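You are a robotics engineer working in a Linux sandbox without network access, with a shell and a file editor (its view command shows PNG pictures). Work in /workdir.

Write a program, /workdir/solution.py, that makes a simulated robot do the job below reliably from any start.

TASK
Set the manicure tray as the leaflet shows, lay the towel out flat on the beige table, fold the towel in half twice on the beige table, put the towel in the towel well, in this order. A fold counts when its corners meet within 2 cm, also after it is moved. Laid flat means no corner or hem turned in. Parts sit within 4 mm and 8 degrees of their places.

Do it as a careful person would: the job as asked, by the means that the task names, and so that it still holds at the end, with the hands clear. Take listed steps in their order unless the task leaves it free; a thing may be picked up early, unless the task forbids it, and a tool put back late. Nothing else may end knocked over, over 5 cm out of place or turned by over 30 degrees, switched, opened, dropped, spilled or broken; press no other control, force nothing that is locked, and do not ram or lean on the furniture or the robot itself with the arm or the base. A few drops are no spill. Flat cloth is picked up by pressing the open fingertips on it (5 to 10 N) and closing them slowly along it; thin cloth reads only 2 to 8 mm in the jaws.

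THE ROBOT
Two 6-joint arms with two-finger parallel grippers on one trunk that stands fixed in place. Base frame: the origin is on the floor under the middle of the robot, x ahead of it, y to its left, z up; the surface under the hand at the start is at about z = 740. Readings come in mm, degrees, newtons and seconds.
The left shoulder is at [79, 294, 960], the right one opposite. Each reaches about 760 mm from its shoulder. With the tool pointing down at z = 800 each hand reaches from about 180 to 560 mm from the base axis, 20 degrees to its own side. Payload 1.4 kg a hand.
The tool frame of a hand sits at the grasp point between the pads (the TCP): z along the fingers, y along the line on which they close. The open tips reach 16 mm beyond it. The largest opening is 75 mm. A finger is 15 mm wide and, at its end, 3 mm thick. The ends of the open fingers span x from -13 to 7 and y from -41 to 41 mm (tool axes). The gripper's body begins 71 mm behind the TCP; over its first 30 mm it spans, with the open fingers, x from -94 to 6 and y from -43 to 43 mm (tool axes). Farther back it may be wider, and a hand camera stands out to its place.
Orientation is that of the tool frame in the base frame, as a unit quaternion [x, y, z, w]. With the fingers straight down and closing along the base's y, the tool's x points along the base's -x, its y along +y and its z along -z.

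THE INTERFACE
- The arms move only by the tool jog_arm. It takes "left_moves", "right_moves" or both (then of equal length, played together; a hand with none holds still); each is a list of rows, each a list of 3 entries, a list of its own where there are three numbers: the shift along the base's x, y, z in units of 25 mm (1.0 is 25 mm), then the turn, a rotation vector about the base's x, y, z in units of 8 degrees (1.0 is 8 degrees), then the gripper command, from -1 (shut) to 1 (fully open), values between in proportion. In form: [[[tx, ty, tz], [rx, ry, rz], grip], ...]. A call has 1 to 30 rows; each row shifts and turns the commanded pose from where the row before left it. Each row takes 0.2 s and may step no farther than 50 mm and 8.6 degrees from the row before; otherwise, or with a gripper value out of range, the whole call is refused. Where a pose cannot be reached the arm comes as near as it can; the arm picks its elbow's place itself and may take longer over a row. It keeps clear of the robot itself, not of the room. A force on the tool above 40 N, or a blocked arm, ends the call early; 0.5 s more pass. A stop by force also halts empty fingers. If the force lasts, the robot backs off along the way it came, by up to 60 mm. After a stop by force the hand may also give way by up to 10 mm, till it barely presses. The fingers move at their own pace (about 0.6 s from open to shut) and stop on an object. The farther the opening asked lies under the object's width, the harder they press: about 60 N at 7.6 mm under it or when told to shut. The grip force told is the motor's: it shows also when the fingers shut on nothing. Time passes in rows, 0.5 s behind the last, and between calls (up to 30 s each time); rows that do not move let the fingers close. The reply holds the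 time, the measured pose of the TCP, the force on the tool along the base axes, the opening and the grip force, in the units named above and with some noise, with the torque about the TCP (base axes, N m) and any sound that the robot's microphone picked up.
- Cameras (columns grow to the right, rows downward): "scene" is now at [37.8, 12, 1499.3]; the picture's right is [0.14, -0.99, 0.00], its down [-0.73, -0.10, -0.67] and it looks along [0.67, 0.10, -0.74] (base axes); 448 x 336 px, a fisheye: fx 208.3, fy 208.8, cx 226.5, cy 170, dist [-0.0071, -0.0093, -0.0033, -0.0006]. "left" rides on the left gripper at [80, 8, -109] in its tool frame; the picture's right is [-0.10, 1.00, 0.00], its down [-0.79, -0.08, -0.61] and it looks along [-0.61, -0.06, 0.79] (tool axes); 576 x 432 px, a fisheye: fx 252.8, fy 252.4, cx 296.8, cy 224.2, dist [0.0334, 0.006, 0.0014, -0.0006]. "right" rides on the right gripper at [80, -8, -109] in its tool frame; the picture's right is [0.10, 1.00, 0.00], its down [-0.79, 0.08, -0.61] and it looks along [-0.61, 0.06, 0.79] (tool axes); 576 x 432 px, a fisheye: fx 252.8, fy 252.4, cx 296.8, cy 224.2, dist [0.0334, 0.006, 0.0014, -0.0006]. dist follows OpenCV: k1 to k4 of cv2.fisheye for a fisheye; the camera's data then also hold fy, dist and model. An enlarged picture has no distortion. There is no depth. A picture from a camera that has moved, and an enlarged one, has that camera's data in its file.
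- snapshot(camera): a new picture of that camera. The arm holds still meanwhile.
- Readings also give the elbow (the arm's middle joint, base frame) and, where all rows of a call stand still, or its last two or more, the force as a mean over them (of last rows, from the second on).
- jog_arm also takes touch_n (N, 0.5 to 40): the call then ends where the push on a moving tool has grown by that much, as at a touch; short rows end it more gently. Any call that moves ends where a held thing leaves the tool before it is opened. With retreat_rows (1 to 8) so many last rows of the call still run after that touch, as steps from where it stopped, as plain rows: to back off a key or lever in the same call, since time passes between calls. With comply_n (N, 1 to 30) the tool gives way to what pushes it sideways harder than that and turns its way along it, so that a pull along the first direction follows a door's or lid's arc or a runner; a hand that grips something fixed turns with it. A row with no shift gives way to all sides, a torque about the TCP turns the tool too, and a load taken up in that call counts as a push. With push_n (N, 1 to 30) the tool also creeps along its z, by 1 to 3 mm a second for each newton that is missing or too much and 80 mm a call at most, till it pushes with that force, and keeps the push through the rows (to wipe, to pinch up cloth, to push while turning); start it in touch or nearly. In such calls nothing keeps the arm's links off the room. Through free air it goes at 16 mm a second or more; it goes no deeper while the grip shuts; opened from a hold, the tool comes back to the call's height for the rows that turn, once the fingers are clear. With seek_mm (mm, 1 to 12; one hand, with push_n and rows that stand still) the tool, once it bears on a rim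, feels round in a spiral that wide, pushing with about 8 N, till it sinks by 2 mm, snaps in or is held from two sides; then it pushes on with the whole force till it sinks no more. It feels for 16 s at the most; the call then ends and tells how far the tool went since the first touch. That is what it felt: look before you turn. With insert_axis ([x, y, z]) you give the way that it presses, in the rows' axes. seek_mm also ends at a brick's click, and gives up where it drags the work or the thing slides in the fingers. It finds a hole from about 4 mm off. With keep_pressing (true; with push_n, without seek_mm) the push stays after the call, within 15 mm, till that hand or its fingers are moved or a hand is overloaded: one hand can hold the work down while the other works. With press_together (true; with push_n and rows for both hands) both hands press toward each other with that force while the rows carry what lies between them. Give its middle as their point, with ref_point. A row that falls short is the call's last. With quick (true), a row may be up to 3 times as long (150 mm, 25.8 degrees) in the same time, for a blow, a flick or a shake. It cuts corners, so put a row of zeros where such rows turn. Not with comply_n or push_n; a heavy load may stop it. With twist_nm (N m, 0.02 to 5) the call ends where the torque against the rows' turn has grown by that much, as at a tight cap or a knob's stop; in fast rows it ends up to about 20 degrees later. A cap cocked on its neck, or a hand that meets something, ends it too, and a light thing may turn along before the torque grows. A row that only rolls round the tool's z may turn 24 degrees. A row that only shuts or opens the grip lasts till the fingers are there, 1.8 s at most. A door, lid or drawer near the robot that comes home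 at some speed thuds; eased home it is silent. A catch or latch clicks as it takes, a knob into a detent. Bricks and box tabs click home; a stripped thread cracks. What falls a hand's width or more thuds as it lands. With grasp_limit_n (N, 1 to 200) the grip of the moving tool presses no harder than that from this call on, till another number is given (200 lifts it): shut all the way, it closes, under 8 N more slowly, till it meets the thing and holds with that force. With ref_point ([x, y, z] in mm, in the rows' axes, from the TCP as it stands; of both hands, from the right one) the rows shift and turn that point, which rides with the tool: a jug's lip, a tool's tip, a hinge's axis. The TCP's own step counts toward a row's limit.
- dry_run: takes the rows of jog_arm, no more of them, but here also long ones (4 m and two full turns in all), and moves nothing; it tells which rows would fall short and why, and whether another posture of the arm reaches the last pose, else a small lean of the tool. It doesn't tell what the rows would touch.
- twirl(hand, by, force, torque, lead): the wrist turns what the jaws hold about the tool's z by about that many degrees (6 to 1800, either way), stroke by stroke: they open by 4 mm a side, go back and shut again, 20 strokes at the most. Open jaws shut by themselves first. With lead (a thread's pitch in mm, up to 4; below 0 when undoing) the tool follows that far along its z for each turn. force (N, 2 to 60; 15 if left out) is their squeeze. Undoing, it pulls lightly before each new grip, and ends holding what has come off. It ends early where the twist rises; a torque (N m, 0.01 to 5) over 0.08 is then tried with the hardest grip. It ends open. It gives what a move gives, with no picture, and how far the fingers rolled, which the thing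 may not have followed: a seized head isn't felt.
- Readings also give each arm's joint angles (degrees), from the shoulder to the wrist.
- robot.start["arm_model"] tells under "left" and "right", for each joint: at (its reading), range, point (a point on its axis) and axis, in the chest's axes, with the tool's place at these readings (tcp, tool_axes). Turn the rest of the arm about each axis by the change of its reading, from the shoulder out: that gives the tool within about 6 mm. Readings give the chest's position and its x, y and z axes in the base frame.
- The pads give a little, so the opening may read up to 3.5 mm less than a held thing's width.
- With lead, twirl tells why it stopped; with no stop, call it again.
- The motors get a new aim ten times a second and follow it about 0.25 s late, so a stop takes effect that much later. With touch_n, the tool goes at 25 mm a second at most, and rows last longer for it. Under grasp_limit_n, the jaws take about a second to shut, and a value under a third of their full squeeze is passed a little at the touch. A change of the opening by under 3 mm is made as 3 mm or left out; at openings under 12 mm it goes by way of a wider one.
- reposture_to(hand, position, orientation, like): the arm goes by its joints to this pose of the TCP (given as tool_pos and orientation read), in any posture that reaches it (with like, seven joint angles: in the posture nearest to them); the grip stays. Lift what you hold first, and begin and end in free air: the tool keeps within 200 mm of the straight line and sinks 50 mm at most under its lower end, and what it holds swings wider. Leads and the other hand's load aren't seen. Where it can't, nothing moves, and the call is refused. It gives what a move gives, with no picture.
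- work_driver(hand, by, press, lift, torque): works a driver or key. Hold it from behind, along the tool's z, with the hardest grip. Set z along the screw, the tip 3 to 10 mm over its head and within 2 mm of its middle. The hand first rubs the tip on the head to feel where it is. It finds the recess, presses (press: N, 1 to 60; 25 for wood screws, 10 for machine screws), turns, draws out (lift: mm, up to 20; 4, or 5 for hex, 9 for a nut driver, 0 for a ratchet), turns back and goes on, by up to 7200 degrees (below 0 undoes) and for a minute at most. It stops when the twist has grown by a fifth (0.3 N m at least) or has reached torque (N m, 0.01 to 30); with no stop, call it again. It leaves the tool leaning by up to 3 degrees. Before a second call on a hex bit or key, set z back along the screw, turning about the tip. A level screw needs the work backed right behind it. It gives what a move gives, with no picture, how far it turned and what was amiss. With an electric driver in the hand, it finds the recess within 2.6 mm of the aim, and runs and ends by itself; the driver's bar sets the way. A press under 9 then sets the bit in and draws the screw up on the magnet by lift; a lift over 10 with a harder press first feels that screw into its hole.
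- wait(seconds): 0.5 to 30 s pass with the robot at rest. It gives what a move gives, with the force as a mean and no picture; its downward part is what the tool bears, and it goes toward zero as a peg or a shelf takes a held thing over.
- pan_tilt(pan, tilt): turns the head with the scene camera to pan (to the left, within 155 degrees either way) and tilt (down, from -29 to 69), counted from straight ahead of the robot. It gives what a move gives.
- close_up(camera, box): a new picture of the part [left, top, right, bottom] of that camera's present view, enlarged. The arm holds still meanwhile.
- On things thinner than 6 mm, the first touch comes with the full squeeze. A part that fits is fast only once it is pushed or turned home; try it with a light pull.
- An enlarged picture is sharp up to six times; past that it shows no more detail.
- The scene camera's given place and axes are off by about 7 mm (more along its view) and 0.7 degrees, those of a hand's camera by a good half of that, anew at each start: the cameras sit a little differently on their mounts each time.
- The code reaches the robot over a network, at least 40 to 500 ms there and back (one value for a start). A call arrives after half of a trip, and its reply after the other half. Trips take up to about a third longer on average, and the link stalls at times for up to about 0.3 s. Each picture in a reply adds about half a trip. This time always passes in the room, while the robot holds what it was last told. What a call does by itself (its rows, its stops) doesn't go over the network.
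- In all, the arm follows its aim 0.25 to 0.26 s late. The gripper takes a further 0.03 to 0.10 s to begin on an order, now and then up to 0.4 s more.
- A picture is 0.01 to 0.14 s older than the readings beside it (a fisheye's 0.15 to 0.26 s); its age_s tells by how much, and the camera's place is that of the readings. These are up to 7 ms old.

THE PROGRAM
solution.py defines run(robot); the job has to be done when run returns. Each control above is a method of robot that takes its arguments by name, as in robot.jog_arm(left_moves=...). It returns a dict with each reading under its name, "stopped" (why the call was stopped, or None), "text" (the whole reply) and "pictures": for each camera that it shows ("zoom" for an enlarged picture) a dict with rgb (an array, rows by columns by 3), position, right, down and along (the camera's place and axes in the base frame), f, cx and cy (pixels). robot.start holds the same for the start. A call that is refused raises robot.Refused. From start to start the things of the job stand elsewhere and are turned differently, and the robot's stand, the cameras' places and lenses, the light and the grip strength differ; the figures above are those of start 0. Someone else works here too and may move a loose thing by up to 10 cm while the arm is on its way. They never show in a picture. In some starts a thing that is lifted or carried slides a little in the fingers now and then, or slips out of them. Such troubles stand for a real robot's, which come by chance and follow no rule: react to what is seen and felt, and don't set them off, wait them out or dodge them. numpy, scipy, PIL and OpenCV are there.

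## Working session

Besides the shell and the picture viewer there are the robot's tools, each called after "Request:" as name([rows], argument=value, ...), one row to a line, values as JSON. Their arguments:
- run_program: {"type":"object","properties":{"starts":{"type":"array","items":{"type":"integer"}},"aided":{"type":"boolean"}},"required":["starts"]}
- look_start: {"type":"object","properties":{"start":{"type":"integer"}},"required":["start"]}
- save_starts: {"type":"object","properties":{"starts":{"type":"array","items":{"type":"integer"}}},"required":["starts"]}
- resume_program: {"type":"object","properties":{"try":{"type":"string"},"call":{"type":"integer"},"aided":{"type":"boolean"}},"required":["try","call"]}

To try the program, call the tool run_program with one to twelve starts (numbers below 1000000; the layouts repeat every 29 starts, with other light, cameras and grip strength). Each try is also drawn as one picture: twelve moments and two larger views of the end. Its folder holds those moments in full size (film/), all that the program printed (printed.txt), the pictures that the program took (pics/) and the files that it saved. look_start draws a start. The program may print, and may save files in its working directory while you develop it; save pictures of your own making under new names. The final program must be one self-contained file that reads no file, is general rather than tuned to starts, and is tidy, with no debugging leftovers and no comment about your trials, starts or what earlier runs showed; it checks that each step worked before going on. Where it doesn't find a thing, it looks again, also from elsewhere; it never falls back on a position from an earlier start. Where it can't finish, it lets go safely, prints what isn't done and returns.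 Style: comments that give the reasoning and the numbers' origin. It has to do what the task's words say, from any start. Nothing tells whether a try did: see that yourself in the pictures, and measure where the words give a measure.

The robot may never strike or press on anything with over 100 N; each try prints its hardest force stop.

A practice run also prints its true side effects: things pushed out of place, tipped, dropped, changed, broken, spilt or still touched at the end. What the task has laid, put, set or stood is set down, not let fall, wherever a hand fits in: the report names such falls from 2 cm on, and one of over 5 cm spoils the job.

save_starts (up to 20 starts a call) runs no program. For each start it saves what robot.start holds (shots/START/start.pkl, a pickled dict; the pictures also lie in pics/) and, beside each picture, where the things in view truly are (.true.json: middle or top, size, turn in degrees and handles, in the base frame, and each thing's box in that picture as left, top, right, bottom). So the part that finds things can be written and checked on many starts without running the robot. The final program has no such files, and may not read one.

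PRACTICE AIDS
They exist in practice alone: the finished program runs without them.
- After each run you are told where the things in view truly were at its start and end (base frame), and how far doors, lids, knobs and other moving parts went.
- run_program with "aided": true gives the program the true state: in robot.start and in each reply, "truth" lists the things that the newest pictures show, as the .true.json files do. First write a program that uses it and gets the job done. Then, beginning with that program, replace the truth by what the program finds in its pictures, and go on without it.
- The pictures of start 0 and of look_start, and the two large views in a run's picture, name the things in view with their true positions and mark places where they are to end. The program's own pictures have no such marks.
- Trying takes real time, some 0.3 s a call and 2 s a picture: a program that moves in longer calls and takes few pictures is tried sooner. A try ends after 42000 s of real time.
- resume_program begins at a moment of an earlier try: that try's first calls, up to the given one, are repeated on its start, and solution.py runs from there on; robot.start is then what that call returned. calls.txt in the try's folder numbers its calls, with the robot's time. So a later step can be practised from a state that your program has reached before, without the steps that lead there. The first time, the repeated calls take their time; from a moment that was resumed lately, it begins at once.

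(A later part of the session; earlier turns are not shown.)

```bash
cd /workdir && wc -l src/*.py && cat src/m_cloth.py
```

```text
   131 src/a_geom.py
    33 src/b_cam.py
    61 src/c_edges.py
   127 src/d_tray.py
   287 src/e_arm.py
   214 src/f_room.py
   269 src/g_rig.py
   218 src/h_part.py
   197 src/i_find.py
   545 src/j_set.py
   315 src/m_cloth.py
   491 src/n_towel.py
   230 src/o_fold.py
    26 src/z_main.py
  3144 total


CLOTH_Z = TABLE_Z + 4.0                         # the top of one layer
LAYER = 3.0                                     # one layer's thickness under a finger
# Let go from this height, a pinched loop springs open; on the table it would stay as a wave or roll under.
DROP = 34.0


class Pinch:
    """Where the hand stands as it closes on cloth.

    On a heap (no layers given) both fingers close on xy. At a hem the inner finger
    pins the layers at xy while the outer one sweeps along the table and pushes them up.
    If that one skims so many mm over the table, the layers under it stay where they are."""

    def __init__(self, xy, floor, inward, yaw, pitch, opening, layers, skim):
        self.xy, self.floor, self.inward, self.opening, self.layers, self.skim = np.array(xy[:2]), floor, inward, opening, layers, skim
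        self.yaw, self.pitch, self.R, self.edge = yaw, pitch, tool_R(yaw, pitch), np.clip(0.6 * pitch - 3, -9, 6)
        self.hold = np.array([self.edge, 0.0, 13.0])        # where the cloth leaves the fingers (tool axes)
        self.cost = self.askew = 0.0

    def pose(self, width):
        # A pile bunches under the tips as they squeeze it, so there the hand gives way by 5 mm.
        height = LAYER * max(self.layers, 1) + (self.layers > 4) * np.clip((38 - width) / 3, 0, 5)
        # The hand leans so that both fingers bear, till the cloth has buckled up between them.
        width = max(width, 5.0 + 2 * LAYER * self.layers)
        turn = rot(np.cross(self.inward, UP) * math.asin((LAYER * self.layers - self.skim) / max(width, 0.6 * self.opening)))
        middle = at(self.xy, self.floor + height) - turn @ self.inward * width / 2 * (self.layers > 0)
        return middle - turn @ self.R @ [self.edge, 0, TIP], turn @ self.R

    def hover(self):
        p, R = self.pose(self.opening)
        return p + 45 * UP, R

    def turned(self, inward):
        """The tool's axes once the cloth is turned, lying level, to run along inward."""
        return rz(direction(inward) - direction(self.inward) + self.askew) @ self.R

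    def closing(self, inward):
        return direction(self.turned(inward)[:, 1])


class Postures:
    """Ways for an arm to hold cloth at about one point, with their costs."""

    def __init__(self, points, axes, joints, gaps, cost=None, shapes=None):
        self.points, self.axes, self.joints, self.gaps, self.cost, self.shapes = points, axes, joints, gaps, cost, shapes


class Carriage:
    """The postures in which an arm can hold cloth along a way, and the best run through them."""

    PITCH, ROLL, SPIN = combinations([-20, -10, 0, 12, 25, 38, 50, 62, 75, 90], [-40, -25, -12, 0, 12, 25, 40], range(-108, 109, 18))
    # Where the hand has no room, the cloth may be held this far off the way.
    DODGES = np.array([[0, 0, 0], [0, 15, 8], [0, -15, 0], [0, 0, 25], [-30, 10, 0], [0, 15, 45], [-60, 15, 10], [0, 0, 75]], float)

    LEANS = np.array([ry(a) @ rx(b) for a in (-30, -20, -10, 0, 10, 20, 30) for b in (-12, 0, 12)])

    def __init__(self, room, arm, pinch, points, inward, level):
        self.layers = [Postures(points[:1], arm.pose()[1][None], arm.joints()[None], room.gaps_to_things(arm, [arm.joints()], 10.0)[0])]
        hold, wanted = pinch.hold, pinch.R if inward is None else pinch.turned(inward)
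        for k, point in enumerate(points[1:], 1):
            R = np.vstack([tool_R(arm.heading(point), self.PITCH, self.ROLL) @ rz(self.SPIN), wanted @ self.LEANS])
            # Jaws that end turned against the cloth, or that slant it, leave it twisted.
            late = (k / (len(points) - 1)) ** 4
            slant, turn = np.degrees(np.arccos(np.clip(R[:, 2] @ wanted[2], -1, 1))), wrap(direction(R[..., 1]) - direction(wanted[:, 1]))
            awkward = (0, late, 1)[level] * 0.025 * slant ** 2 + (inward is not None) * late * (0.02 * turn ** 2 + 0.5 * (level > 0) * np.abs(turn))
            found = []
            for dodge in self.DODGES:
                joints = arm.inverse(point + dodge - R @ hold, R)
                # Only postures that the arm can get to from the last point are worth testing.
                some = (arm.margin(joints) > 3) & (spatial.distance.cdist(joints, self.layers[-1].joints, "chebyshev").min(1) < 45)
                if some.any():
                    gaps, (centres, radii) = room.gaps_to_things(arm, joints[some], 10.0)
                    cost = awkward[some] + strain(arm, joints[some]) + nearness(gaps) + (0.4 + 0.6 * late) * np.linalg.norm(dodge)
                    best = np.argsort(cost)[:400]
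                    found.append((np.tile(point + dodge, (len(best), 1)), R[some][best], joints[some][best], gaps[best],
                                  cost[best], centres[:, best].swapaxes(0, 1)))
                    if cost.min() < 25 + 0.7 * np.linalg.norm(dodge):
                        break
            if not found:
                raise NoWay("the cloth cannot be carried so far")
            *columns, centres = map(np.concatenate, zip(*found))
            self.layers.append(Postures(*columns, (centres.swapaxes(0, 1), radii)))
        self.keys = self.shapes = None

    def choose(self, others=None, caution=0.0):
        """Picks tool axes that change little and keep clear of the other arm's shapes."""
        best, backs = np.zeros(1), []
        for k, (last, layer) in enumerate(zip(self.layers, self.layers[1:])):
            turn = np.arccos(np.clip((layer.axes.reshape(-1, 9) @ last.axes.reshape(-1, 9).T - 1) / 2, -1, 1))
            # The camera, 150 mm from the cloth, must not swing farther than there is room at both ends.
            swing = np.clip(150 * turn - np.clip(layer.gaps[:, None], 8, None) - np.clip(last.gaps, 8, None), 0, None)
            total = (best + 0.008 * np.degrees(turn) ** 2 + 0.05 * swing ** 2
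                     + 0.002 * spatial.distance.cdist(layer.joints, last.joints, "sqeuclidean"))
            best = total.min(1) + layer.cost + (nearness(gaps_between(layer.shapes, others[k]) - caution) if others else 0)
            backs.append(total.argmin(1))
        k, self.keys, self.shapes = best.argmin(), [], []
        for layer, back in zip(self.layers[:0:-1], backs[::-1]):
            self.keys.insert(0, (layer.points[k], layer.axes[k]))
            self.shapes.insert(0, (layer.shapes[0][:, k], layer.shapes[1]))
            k = back[k]
        self.keys.insert(0, (self.layers[0].points[0], self.layers[0].axes[0]))


class ClothHands:
    """Pinching, carrying and letting go of cloth with one hand or both."""

    def __init__(self, rig):
        self.rig, self.room = rig, rig.room
        self.held = {}                          # the pinch of each arm that holds cloth
        self.ends = {}                          # the pose in which each arm's last way was to end
        self.on_tray = False                    # whether the cloth lies on the tray, so that the tips must go there

    def pinches(self, arm, xy, inward, opening, layers=0, give=40, end=None, beside=(), skim=0.0):
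        """The ways to pinch at xy, closing within give degrees of inward, the best first.

        With end, (place, inward), the wrist must also have room to turn the cloth that way;
        beside are the shapes of the other arm where that is to come."""
        # At the steepest pitches the hand's rail or camera would meet the well's rim, and a pile would jam the fingers.
        found, pitches = [], (-20, -10, 0, 10, 20, 30, 38) + (-30, 44, 49) * (layers < 4.5 and not self.on_tray)
        for off, sense, pitch in zip(*combinations(range(-give, give + 1, 10), (-90, 90), pitches)):
            way, floors = rz(off) @ at(inward, 0), np.full(2, TABLE_Z)
            if self.on_tray:
                floors = self.room.floor(at(xy, 0) + np.outer([0, -1] if layers else [0.5, -0.5], way * opening), 10.0) - [0, skim]
            pinch = Pinch(xy, floors.max(), way, direction(way) + sense, pitch, opening, layers, skim)
            pinch.askew, pinch.cost = off, 16 * (off / max(give, 1)) ** 2 + 0.012 * pitch ** 2 * (1.5 if pitch < 0 else 1) + 3 * (pinch.floor - TABLE_Z)
            if end:
                pinch.cost += min(0.1 * max(abs(wrap(pinch.closing(end[1]) - 90 - arm.heading(end[0]))) - 95, 0) ** 2, 120)
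            found.append(pinch)
        costs = np.array([pinch.cost for pinch in found])
        for width, poses in ((opening, [p.hover() for p in found]), (opening, [p.pose(opening) for p in found]),
                             (10.0, [p.pose(10.0) for p in found])):
            joints = arm.inverse(*map(np.array, zip(*poses)))
            costs[arm.margin(joints) < 2] = np.inf
            some = costs < 300
            if some.any():
                gaps, shapes = self.room.gaps_to_things(arm, joints[some], width, ("tray",) * self.on_tray)
                for other in [self.room.other_arm(arm), *beside]:
                    gaps = np.minimum(gaps, gaps_between(shapes, other))
                costs[some] += (nearness(gaps) + strain(arm, joints[some])) / 3
        if end and layers and some.any():
            # A hand that has to slant to reach the end lets its corner fall some mm off, and a pile askew.
            R, holds = (np.array(column)[some] for column in zip(*[(pinch.turned(end[1]), pinch.hold) for pinch in found]))
            p = np.append(end[0], TABLE_Z + DROP)[:3] - np.einsum("kij,kj->ki", R, holds)
            joints = arm.inverse(p, R)
            costs[some] += np.minimum(nearness(self.room.gaps_to_things(arm, joints, 10.0)[0]) + strain(arm, joints), 20)
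            costs[some] += 0.1 * layers * np.linalg.norm(arm.forward(joints)[0] - p, axis=1)
        for pinch, cost in zip(found, costs):
            pinch.cost = cost
        return [found[k] for k in np.argsort(costs) if costs[k] < 300]

    def take(self, arm, xy, inward, opening, layers=0, give=40, end=None, beside=(), check=None, skim=0.0):
        """Pinches the cloth; jaws that stay empty try again, wider and deeper.

        A heap looks longer than it is by its height's shadow, so there they try nearer to the head."""
        for more in (0.0, 7.0, 14.0):
            deeper = xy + more * (inward if layers else -3 * unit(xy))
            ways = self.pinches(arm, deeper, inward, min(opening + more, 75.0), layers, give, end, beside, skim)
            for pinch in ways[:2] + ways[3::4][:4]:
                try:
                    down = [arm.inverse(*pinch.pose(mm)) for mm in (pinch.opening, 10.0)]
                    self.room.travel(arm, arm.inverse(*pinch.hover()), pinch.opening, then=down)
                    break
                except NoWay:
                    continue
            else:
                raise Trouble("the %s hand cannot get at the cloth" % arm.hand)
            if check and not more:
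                check()
            self.held[arm] = pinch
            width = self.pinch(arm, pinch)
            # One layer mostly reads 4 to 6 mm, and two read 7 or more.
            if EMPTY + 0.5 < width < (6.8 if skim and more < 14 else 12 + 2 * layers + 12 * self.on_tray):
                return pinch
            skim += 2.5 * np.sign(skim * (width - 5))
            self.let_go({arm: np.zeros(2)}, width + 30)
            if width > 12:
                # From a thick bunch the towel would stand out sideways and sweep over the tray.
                raise Trouble("the %s hand took a whole bunch" % arm.hand)
        raise Trouble("the %s hand got no cloth" % arm.hand)

    def pinch(self, arm, pinch):
        """Presses the open tips on the cloth and closes them slowly; returns what the jaws read."""
        p, R = pinch.pose(pinch.opening)
        # The hand comes to rest in free air; loose layers stand twice as high as pressed ones.
        above = p + max(12, 8 + LAYER * pinch.layers) * UP
        arm.through([(above, R)], step=12.0)
        arm.settle(above, R, mm=1.5, tries=2)
        way = arm.commands(arm.solve(line([arm.pose(), (p, R)], 4.0)))
        push = arm.pressing([0, 0, -max(6.0, 3.5 + pinch.layers)])
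        widths = list(np.arange(pinch.opening - 4, 4, -4.0)) + [0.0] * 3
        closing = arm.commands(arm.solve([pinch.pose(mm) for mm in widths]), arm.inverse(p, R))
        try:
            drive({arm: (way + [way[-1] + push * k for k in (0.5, 1, 1)] + [q + push for q in closing],
                         [grip_for(mm) for mm in [pinch.opening] * (3 + len(way)) + widths])}, grasp_limit_n=200)
        except Trouble:
            if arm.opening >= EMPTY:
                raise
        return arm.opening

    def holding(self, arm):
        p, R = arm.pose()
        return p + R @ self.held[arm].hold

    def plan_carry(self, ways, spacing, step, inward, level):
        """True joint angles for each row, {arm: joints}, that take the cloth along its ways."""
        points = {arm: np.vstack([self.holding(arm), way]) for arm, way in ways.items()}
        length = np.max([np.linalg.norm(np.diff(p, axis=0), axis=1) for p in points.values()], 0)
        marks = np.concatenate([[0.0]] + [k + np.linspace(0, 1, int(mm / spacing) + 2)[1:] for k, mm in enumerate(length)])
        runs = {arm: Carriage(self.room, arm, self.held[arm], np.array([np.interp(marks, np.arange(len(p)), c) for c in p.T]).T,
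                              inward and inward[arm], level) for arm, p in points.items()}
        first, second = list(runs.values())[0], list(runs.values())[-1]
        if first is second:
            first.choose([self.room.other_arm(*ways)] * len(marks), self.room.caution)
        else:
            # Each arm in turn makes the best of where the other has chosen to be.
            second.choose()
            for one, other in ((first, second), (second, first)) * 2:
                one.choose(other.shapes, self.room.caution)
        keys = {arm: run.keys for arm, run in runs.items()}
        rows = np.max([[max(mm / step, deg / 6.0, 0.5) for mm, deg in map(pose_gap, way[:-1], way[1:])] for way in keys.values()], 0)
        ends = np.r_[0, np.cumsum(rows)]
        # Speed rises over the first three rows and falls over the last three, so that the cloth swings little.
        count = int(ends[-1]) + 4
        speed = np.minimum(1, np.minimum(np.arange(count) + 1, count - np.arange(count)) / 4)
        times = np.interp(np.cumsum(speed) / speed.sum() * ends[-1], ends, np.arange(len(ends)))
        poses = {arm: [between(way[k], way[k + 1], t - k) for t in times for k in [min(int(t), len(way) - 2)]] for arm, way in keys.items()}
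        return {arm: arm.solve([(p - R @ self.held[arm].hold, R) for p, R in way]) for arm, way in poses.items()}

    def cleared(self, arm, joints):
        """The way, bent round what it would graze between its planned points; None if 40 mm do not suffice."""
        need = min(self.room.gaps_to_things(arm, [arm.joints()], 10.0)[0][0], 6.0) - 5

        def lacks(way):
            return np.maximum(need - self.room.gaps_to_things(arm, way, 10.0)[0], 0) + 100 * (arm.margin(way) < -2)

        joints = np.array(joints)
        for _ in range(5):
            if not lacks(joints).any():
                return list(joints)
            (p, R), bump = arm.forward(joints), np.exp(-((np.arange(len(joints)) - lacks(joints).argmax()) / 3.0) ** 2)
            joints = min((arm.inverse(p + np.outer(bump, d), R) for d in 10 * np.vstack([np.eye(3), -np.eye(3)])), key=lambda way: lacks(way).sum())
        return None

    def carry(self, ways, step=20.0, inward=None, level=0, still=2, exact=False):
        """Takes the held cloth through points, {arm: points}, the hands in step with each other.

        With inward, {arm: direction}, the hands turn the cloth so; with level 1 it ends level, with 2 it stays so.
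        With exact, nothing moves unless they can end within 18 mm and 15 degrees of what is asked."""
        for caution, spacing in ((0.0, 65.0), (10.0, 40.0), (24.0, 28.0)):
            with self.room.careful(caution):
                joints = self.plan_carry(ways, spacing, step, inward, level)
            joints = {arm: self.cleared(arm, way) for arm, way in joints.items()}
            if all(joints.values()) and allowed(joints):
                break
        else:
            raise NoWay("no clear way to carry the cloth")
        for arm, way in joints.items() if exact else ():
            (p, R), pinch = arm.forward(way[-1]), self.held[arm]
            if np.linalg.norm(p + R @ pinch.hold - ways[arm][-1]) > 18 or abs(wrap(direction(R[:, 1]) - pinch.closing(inward[arm]))) > 15:
                raise NoWay("the hand cannot bring the cloth there")
        commands = {arm: arm.commands(way) for arm, way in joints.items()}
        self.ends = {arm: arm.forward(way[-1]) for arm, way in joints.items()}
        drive({arm: (way + way[-1:] * still, [arm.grip] * (len(way) + still)) for arm, way in commands.items()})
        if min(arm.opening for arm in ways) < EMPTY:
            raise Trouble("the cloth slipped out")

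    def settle(self):
        """Makes up for what the hands have fallen short of the end of their last way."""
        for arm, pose in self.ends.items():
            arm.settle(*pose, mm=1.5, tries=2)

    def set_down(self, arm, point, inward, skip=()):
        """Undoes the pinch on a pile: the inner finger pins it on this point, so that no layer slides as the hems fall.

        Where the hand has no room for that, it lets go from where it is."""
        pinch, R = self.held[arm], arm.pose()[1]
        way, widths = R[:, 1] * np.sign(R[:2, 1] @ inward), list(np.arange(arm.opening, 64, 5.0)) + [64.0] * 2
        # The hand leans a little as it opens, so that the outer finger keeps clear of what lies beneath.
        # Bearing on one finger, the soft wrist gives way by 10 mm; the way makes up for that.
        turns = [(t, rot(np.cross(at(inward, 0), UP) * (-0.12 * t - math.asin(way[2])))) for t in np.linspace(0, 1, len(widths))]
        poses = [(point - 12 * t * at(inward, 0) - turn @ (way * mm / 2 + R @ [pinch.edge, 0, TIP]), turn @ R) for mm, (t, turn) in zip(widths, turns)]
        down, up = line([arm.pose(), poses[0]], 5.0) + poses[:1], [(poses[-1][0] + mm * UP, poses[-1][1]) for mm in (5, 15, 30, 45, 60)]
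        joints = arm.inverse(*map(np.array, zip(*(down + poses + up))))
        gaps = [self.room.gaps(arm, some, mm, skip).min() for some, mm in ((joints[:len(down)], 10.0), (joints[-6:], widths[-1]))]
        if arm.margin(joints).min() < 0 or min(gaps) < 2:
            return self.let_go({arm: -inward})
        shares = [0] * (len(down) - 1) + [0.5] + [1] * len(poses) + [0] * len(up)
        drive({arm: (arm.commands(joints) + np.outer(shares, arm.pressing([0, 0, -3.0])),
                     [arm.grip] * (len(down) + 1) + [grip_for(mm) for mm in widths[1:] + widths[-1:] * len(up)])})
        del self.held[arm]

    def let_go(self, ways, opening=50.0, wipe=0.0):
        """Opens with the inner finger at rest, then wipes the hem outward and rises; {arm: outward}."""
        plans = {}
        for arm, outward in ways.items():
            p, R = arm.pose()
            out = at(outward, 0)
            spread = (opening - arm.opening) / 2 * abs(R[:, 1] @ out)
            offsets = [out * spread * t for t in (0.2, 0.5, 0.8, 1, 1)] + [out * (spread + wipe * t) + 8 * UP for t in (0, 0.33, 0.66, 1)]
            offsets += [offsets[-1] + mm * UP for mm in (10, 25, 45)]
            joints = [arm.joints()]
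            least = min(self.room.gaps(arm, joints, opening)[0] - 1, 12.0)
            for d in offsets:
                # Where a thing or a joint's limit is in the way, the hand only rises.
                here = arm.forward(joints[-1])[0]
                for q in (arm.inverse(p + d, R), arm.inverse(at(here, p[2] + d[2]), R), joints[-1]):
                    if arm.margin(q) > 0 and self.room.gaps(arm, [q], opening)[0] > least:
                        break
                joints.append(q)
            widths = arm.opening + (opening - arm.opening) * np.minimum(1, np.arange(1, len(joints)) / 3.5)
            plans[arm] = arm.commands(joints[1:]), [grip_for(mm) for mm in widths]
            self.held.pop(arm, None)
        drive(plans)
```

```bash
cd /workdir && cat src/o_fold.py
```

```text
# Length and width of the towel folded once and twice, with the layers' thickness and the tubes at the creases.
FOLDED = {1: (175.0, 270.0), 2: (182.0, 142.0)}
# In the second fold the inner layer needs 22 mm less cloth: half a turn round a layer and the air beside it.
# So that this does not add up at one corner, the first fold lays its hem half of that toward the side that stays.
SHIFT = 11.0
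EDGE_DEPTH = 44.0                               # the second fold pins both layers this far from their edge
PILE_DEPTH = 58.0                               # four layers need this much to buckle up between the fingers
PILE_SHIFT = 15.0                               # the pile is held this far from its middle line, toward its corners
# The way down into the well, back from its end and up, in lengths of what hangs from the hand. The pile is
# laid on the rim and drawn in over it, which runs the slack out of the upper layers.
LANDING = (1.5, 1.45), (1.5, 1.04), (1.27, 0.8), (0.7, 0.22), (0, 0)
MOST_STEPS = 80                                 # five steps do it if all goes well


class Folding:
    """Folds the flat towel twice and puts it in the well.

    Each flap is let go a little above the layer under it: there the pinched loop springs
    open freely, while on the cloth it would stay as a wave or drag that layer along."""

    def __init__(self, setting):
        self.setting, self.rig, self.towel = setting, setting.rig, Towel(setting.rig)
        self.hands, self.arm = self.towel.hands, self.towel.left
        self.folds, self.redone, self.aim, self.heading, self.true, self.opened = 0, 0, SHIFT, 0.0, False, False
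        self.tray = self.well = self.to_holes = self.side = self.site = self.far_edge = None

    def follow_tray(self):
        """Looks whether the tray is still in its place, and lays the work out anew if it is not."""
        self.rig.rest_both()
        with contextlib.suppress(Trouble):
            self.setting.follow_tray()
        if self.tray is None or np.abs(wrap(self.rig.tray - self.tray)).max() > 8:
            self.tray, self.towel.site = self.rig.tray, self.towel.choose_site()
            self.side, self.site = self.choose_site()
        R, p = tray_pose(self.rig.tray)
        self.well, self.to_holes = (p + R @ at(WELL_CENTRE, 0))[:2], R[:2, 1]

    def edge_hold(self, side, middle, ahead, length, width):
        """Where the second fold takes the left edge (side 1) or the right one: both layers, near its middle."""
        outward = side * left_of(ahead)
        return middle + (70 - length / 2) * ahead + (width / 2 - EDGE_DEPTH) * outward, -outward, EDGE_DEPTH + 14, 2, 10

    def choose_site(self):
        """The side at which the second fold starts, and a site with room for that even if the towel lands 12 mm off."""
        best = np.inf, 1, self.towel.site
        for cost, site in sites(self.rig, 210):
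            for side in (1, -1):
                total = cost + 0.5 * max(290 - site.origin[0], 0)
                for off in (12, 0):
                    ways = total < best[0] and self.hands.pinches(self.arm, *self.edge_hold(side, site.at(100, 130 + side * off), site.ahead, 172, 266))
                    total += 0.12 * ways[0].cost if ways else 50 if off else np.inf
                best = min(best, (total, side, site), key=lambda choice: choice[0])
        return best[1:]

    def count_folds(self, outline):
        """Only a towel that has been laid flat and folded counts; a heap may have the same outline."""
        sizes = outline.rectangle()[2]
        like = [times for times, size in FOLDED.items() if np.abs(sizes - size).max() < 24 and outline.area > 0.8 * sizes.prod()]
        return like[0] if like and self.folds else 0

    def near_corner(self, outline, side):
        """The folded towel's near left corner (side 1) or its near right one, and the ways ahead and outward there."""
        middle, ahead, (length, width) = outline.rectangle()
        return middle - length / 2 * ahead + width / 2 * side * left_of(ahead), ahead, side * left_of(ahead)

    def first_fold_error(self, outline):
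        """By how many mm the upper hem is shifted too far, from the towel's width and from the strip that it bares.

        Flush layers look 260 mm wide, and 3.5 mm more if the upper one stands out on the left, away from the head."""
        stands_out = 1.2 * (outline.sides()[2][1] - 261.7 + 1.7 * self.side)
        return (stands_out + self.towel.set_back(outline, *self.near_corner(outline, self.side)) + 2) / 2 - SHIFT

    def second_fold_gap(self, outline):
        """About how far apart the four corners lie, by the top layer's two edges and by how far the flap has overshot."""
        corner, ahead, outward = self.near_corner(outline, -self.side)
        edges = self.towel.set_back(outline, corner, ahead, outward), self.towel.set_back(outline, corner, -outward, -ahead) - 1
        # Layers that lie askew also show in the outline: it fills 93 in 100 of its rectangle if true, and 90 at a gap of 20 mm.
        gaps = [np.linalg.norm(np.maximum(edges, 0)) - 0.5, 200 * (1 - outline.area / outline.rectangle()[2].prod())]
        if self.far_edge is not None:
            # The pinch draws the whole towel 6 mm its way, and that edge stood out by half the shift before.
            gaps.append((outline.points[outline.nearest(self.far_edge + 10 * outward)] - self.far_edge) @ outward + 6 + SHIFT / 2)
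        return max(gaps)

    def is_true(self, outline):
        """Whether the corners meet with a margin for the next move. Each fold that is made anew is judged more mildly."""
        if np.abs(outline.rectangle()[2] - FOLDED[self.folds]).max() > 14:
            return False
        if self.folds == 2:
            return self.second_fold_gap(outline) < min(18 + self.hands.on_tray + 0.4 * self.redone, 20)
        error = self.first_fold_error(outline)
        if abs(error) < 5.8 + 0.6 * self.redone:
            return True
        # About half of such an error comes from the arms' postures, and would come again.
        self.aim = np.clip(self.aim - error / 2, SHIFT - 5, SHIFT + 5)
        return False

    def unfolding(self, outline):
        """The step that opens the towel by its top layer alone, and with what; None if the hands cannot get at that.

        A loose layer is 6 mm thick, and the outer finger keeps some mm clear of those that are to stay."""
        corner, ahead, outward = self.near_corner(outline, -self.side)
        holds = [[(mm, corner + (DEPTH + 5) * ahead - across * outward, ahead, DEPTH + 19, 2 * self.folds, 30)
                  for mm in (18, 32, 48) for across in [abs(end - mm) + 4 + 12 * (self.folds == 2)]] for end in (0, TOWEL_SHORT - 4)]
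        if self.folds == 2:
            holds = [hold[1:] for hold in holds[0] if self.hands.pinches(self.arm, *hold[1:])]
            return holds and (self.towel.draw_corner, (holds[0], 24.0))
        hem = Hem(outline.end(left_of(ahead) - ahead), outline.end(-left_of(ahead) - ahead))
        hem.ends, hem.skim = holds[::self.side], 10.5
        return self.towel.plan_hem(hem) and (self.towel.lay_flat, (hem,))

    def in_well(self, outline):
        """Whether the outline passes the well's rim by under 12 mm. At the rim's height it is a fortieth nearer to the head."""
        points = outline.points - (outline.points - HEAD) / 40 - self.well
        return (np.abs(points @ np.c_[left_of(self.to_holes), self.to_holes]) < WELL_HALF + 12).all()

    def first_fold(self, hem):
        """Hangs the towel from its near hem, lays its lower half down, and brings the held hem back to the free one."""
        towel, site = self.towel, self.site
        towel.take_hem(hem)
        towel.carry_hem(hem, [(40, HANG + 45), (-10, HANG + 45)], 24, still=4, site=site)
        # The way goes a little too far at first, so that the free hem is drawn out flat.
        towel.carry_hem(hem, [(0, HANG + 10), (70, HANG - 10), (140, HANG - 55), (225, 122), (205, 132)], 14, 1, site=site)
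        # The left upper arm may hide the free hem's left corner, so the hem is followed from the right one.
        outline = towel.see()
        corner = outline.end(-site.ahead - site.left)
        side = outline.stretch(corner.index - 220, corner.index - 15)
        across = unit(side[:60].mean(0) - side[-60:].mean(0))
        if not corner.crisp or np.ptp(side @ left_of(across)) > 9 or across @ site.left < 0.95:
            towel.lay_down(hem, HANG)
            raise Trouble("the free hem has not come down flat")
        # Pinched corners land 6 mm to the left of where they are aimed.
        landed = Site(side.mean(0) + ((corner.xy - side.mean(0)) @ across - 6 - self.aim * self.side) * across, -left_of(across))
        self.folds = 1
        # A taut hem would make the corners jump as they are let go.
        hem.across[towel.left] -= TAUT
        towel.carry_hem(hem, [(166, 130), (104, 86), (DEPTH - 1, DROP)], 10, 1, site=landed)
        self.hands.settle()
        self.hands.let_go({arm: -landed.ahead for arm in hem.holds})

    def second_fold(self, outline):
        """Takes both layers at a side edge, near their corners, and lays them over on the other edge."""
        middle, ahead, (length, width) = outline.sides()
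        hold = self.edge_hold(self.side, middle, ahead, length, width)
        outward, reach = -hold[1], width / 2 - EDGE_DEPTH
        near = hold[0] - reach * outward
        self.hands.take(self.arm, *hold, check=self.towel.still_there)
        self.far_edge = outline.points[outline.nearest(middle + (22 - length / 2) * ahead - width / 2 * outward)]
        # The inner layers stand out, and seen from the head, more so on the left; the outer one is aimed short of them.
        short = 13.5 - 2.5 * self.side
        # Up and down at about 45 degrees the flap hangs slack and pulls at nothing.
        way = [(0.8 * reach, 30), (0, reach + 14), (short - 6 - 0.55 * reach, 0.45 * reach + 30), (short - reach, 44)]
        self.hands.carry({self.arm: [at(near + s * outward + 2 * ahead, TABLE_Z + z) for s, z in way]}, 10, {self.arm: -outward}, 2)
        self.hands.settle()
        self.hands.set_down(self.arm, at(near + way[-1][0] * outward + 2 * ahead, TABLE_Z + 4 * LAYER), outward)

    def put_in_well(self, outline):
        """Carries the towel by its four hems, which keeps them in place, and lets its far end come down first and trail."""
        arm, hands, floor = self.arm, self.hands, TABLE_Z + TRAY_FLOOR
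        middle, ahead, (length, _) = outline.rectangle()
        lever, hang, landings = length / 2 - PILE_DEPTH, length - PILE_DEPTH, []
        hold = middle - lever * ahead - PILE_SHIFT * self.side * left_of(ahead), ahead, PILE_DEPTH + 15, 4.7, 10
        for lead in (left_of(self.to_holes), -left_of(self.to_holes)):
            goal = self.well + (lever - 3) * lead + PILE_SHIFT * self.side * left_of(lead)
            way = [at(goal - back * hang * lead, floor + up * hang + 36) for back, up in LANDING]
            end = max(way[1:], key=lambda point: np.linalg.norm(point[:2] - LEFT_SHOULDER)), -lead
            landings.append((min((pinch.cost for pinch in hands.pinches(arm, *hold, end)), default=np.inf), way, end))
        landings.sort(key=lambda landing: landing[0])
        hands.take(arm, *hold, landings[0][2], check=self.towel.still_there)
        over = hold[0] + 0.6 * hang * ahead
        hands.carry({arm: [at(hold[0] + 10 * ahead, TABLE_Z + 50), at(over, TABLE_Z + hang + 15), at(over, TABLE_Z + hang + 90)]}, 14, {arm: ahead}, 2)
        for _, way, (_, inward) in landings:
            with contextlib.suppress(NoWay):
                hands.carry({arm: way[:1]}, 14, {arm: inward}, 2)
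                hands.carry({arm: way[1:]}, 12, {arm: inward}, 2, exact=True)
                self.heading = direction(inward)
                return hands.set_down(arm, at(way[-1], floor + 4.7 * LAYER), inward, ("tray",))
        hands.carry({arm: [at(over, TABLE_Z + hang + 50), at(hold[0] - 20 * ahead, TABLE_Z + 36)]}, 12, {arm: ahead}, 2)
        hands.let_go({arm: -ahead})
        raise Trouble("the hand finds no way into the well")

    def choose(self, outline, done):
        """The next step, and with what; None once the towel is to stay in the well."""
        towel = self.towel
        on_tray = self.hands.on_tray = bool(self.rig.room.floor(outline.middle, 0.0) > TABLE_Z)
        outline.heading = self.heading * on_tray
        opening = self.folds > 0 and done[-1] in (towel.lay_flat, towel.draw_corner)
        folded, self.folds = self.folds > 0 and not opening, self.count_folds(outline)
        # A towel that still looks folded after it was opened has a corner caught underneath.
        self.opened = self.folds > 0 and (opening or self.opened)
        if self.folds:
            stuck = self.opened or done[-4:] == [None] * 4 or (on_tray and not self.in_well(outline))
            self.true = not self.opened and self.is_true(outline)
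            back = (stuck or not self.true) and done[-6:] != [None] * 6 and self.unfolding(outline)
            # Folding anew takes up to 25 steps.
            if self.in_well(outline) and (not back or len(done) > MOST_STEPS - 25):
                return None
            self.far_edge, self.redone = None, self.redone + bool(back)
            if back:
                return back
            if not stuck:
                return self.second_fold if self.folds == 1 else self.put_in_well, (outline,)
        step, arguments = towel.next_step(outline, done, folded or self.opened or on_tray)
        if step == towel.lay_flat and towel.is_flat(outline) and towel.plan_hem(*arguments, self.site):
            return self.first_fold, arguments
        return step, arguments

    def finish(self):
        """Looks, and takes the step that what it sees calls for, till the towel is in the well.

        Tells whether its corners are seen to meet there."""
        towel, done = self.towel, []
        while len(done) < MOST_STEPS and done[-14:] != [None] * 14:
            try:
                self.follow_tray()
                choice = self.choose(towel.look(), done)
                if not choice:
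                    return self.true
                step, arguments = choice
                step(*arguments)
                done.append(step)
            except Trouble as trouble:
                print("Towel:", trouble)
                done.append(None)
                with contextlib.suppress(Trouble):
                    towel.put_down()
            if self.hands.held:
                raise Trouble("the towel cannot be laid down again")
        raise Trouble("the towel would not lie flat and fold")
```

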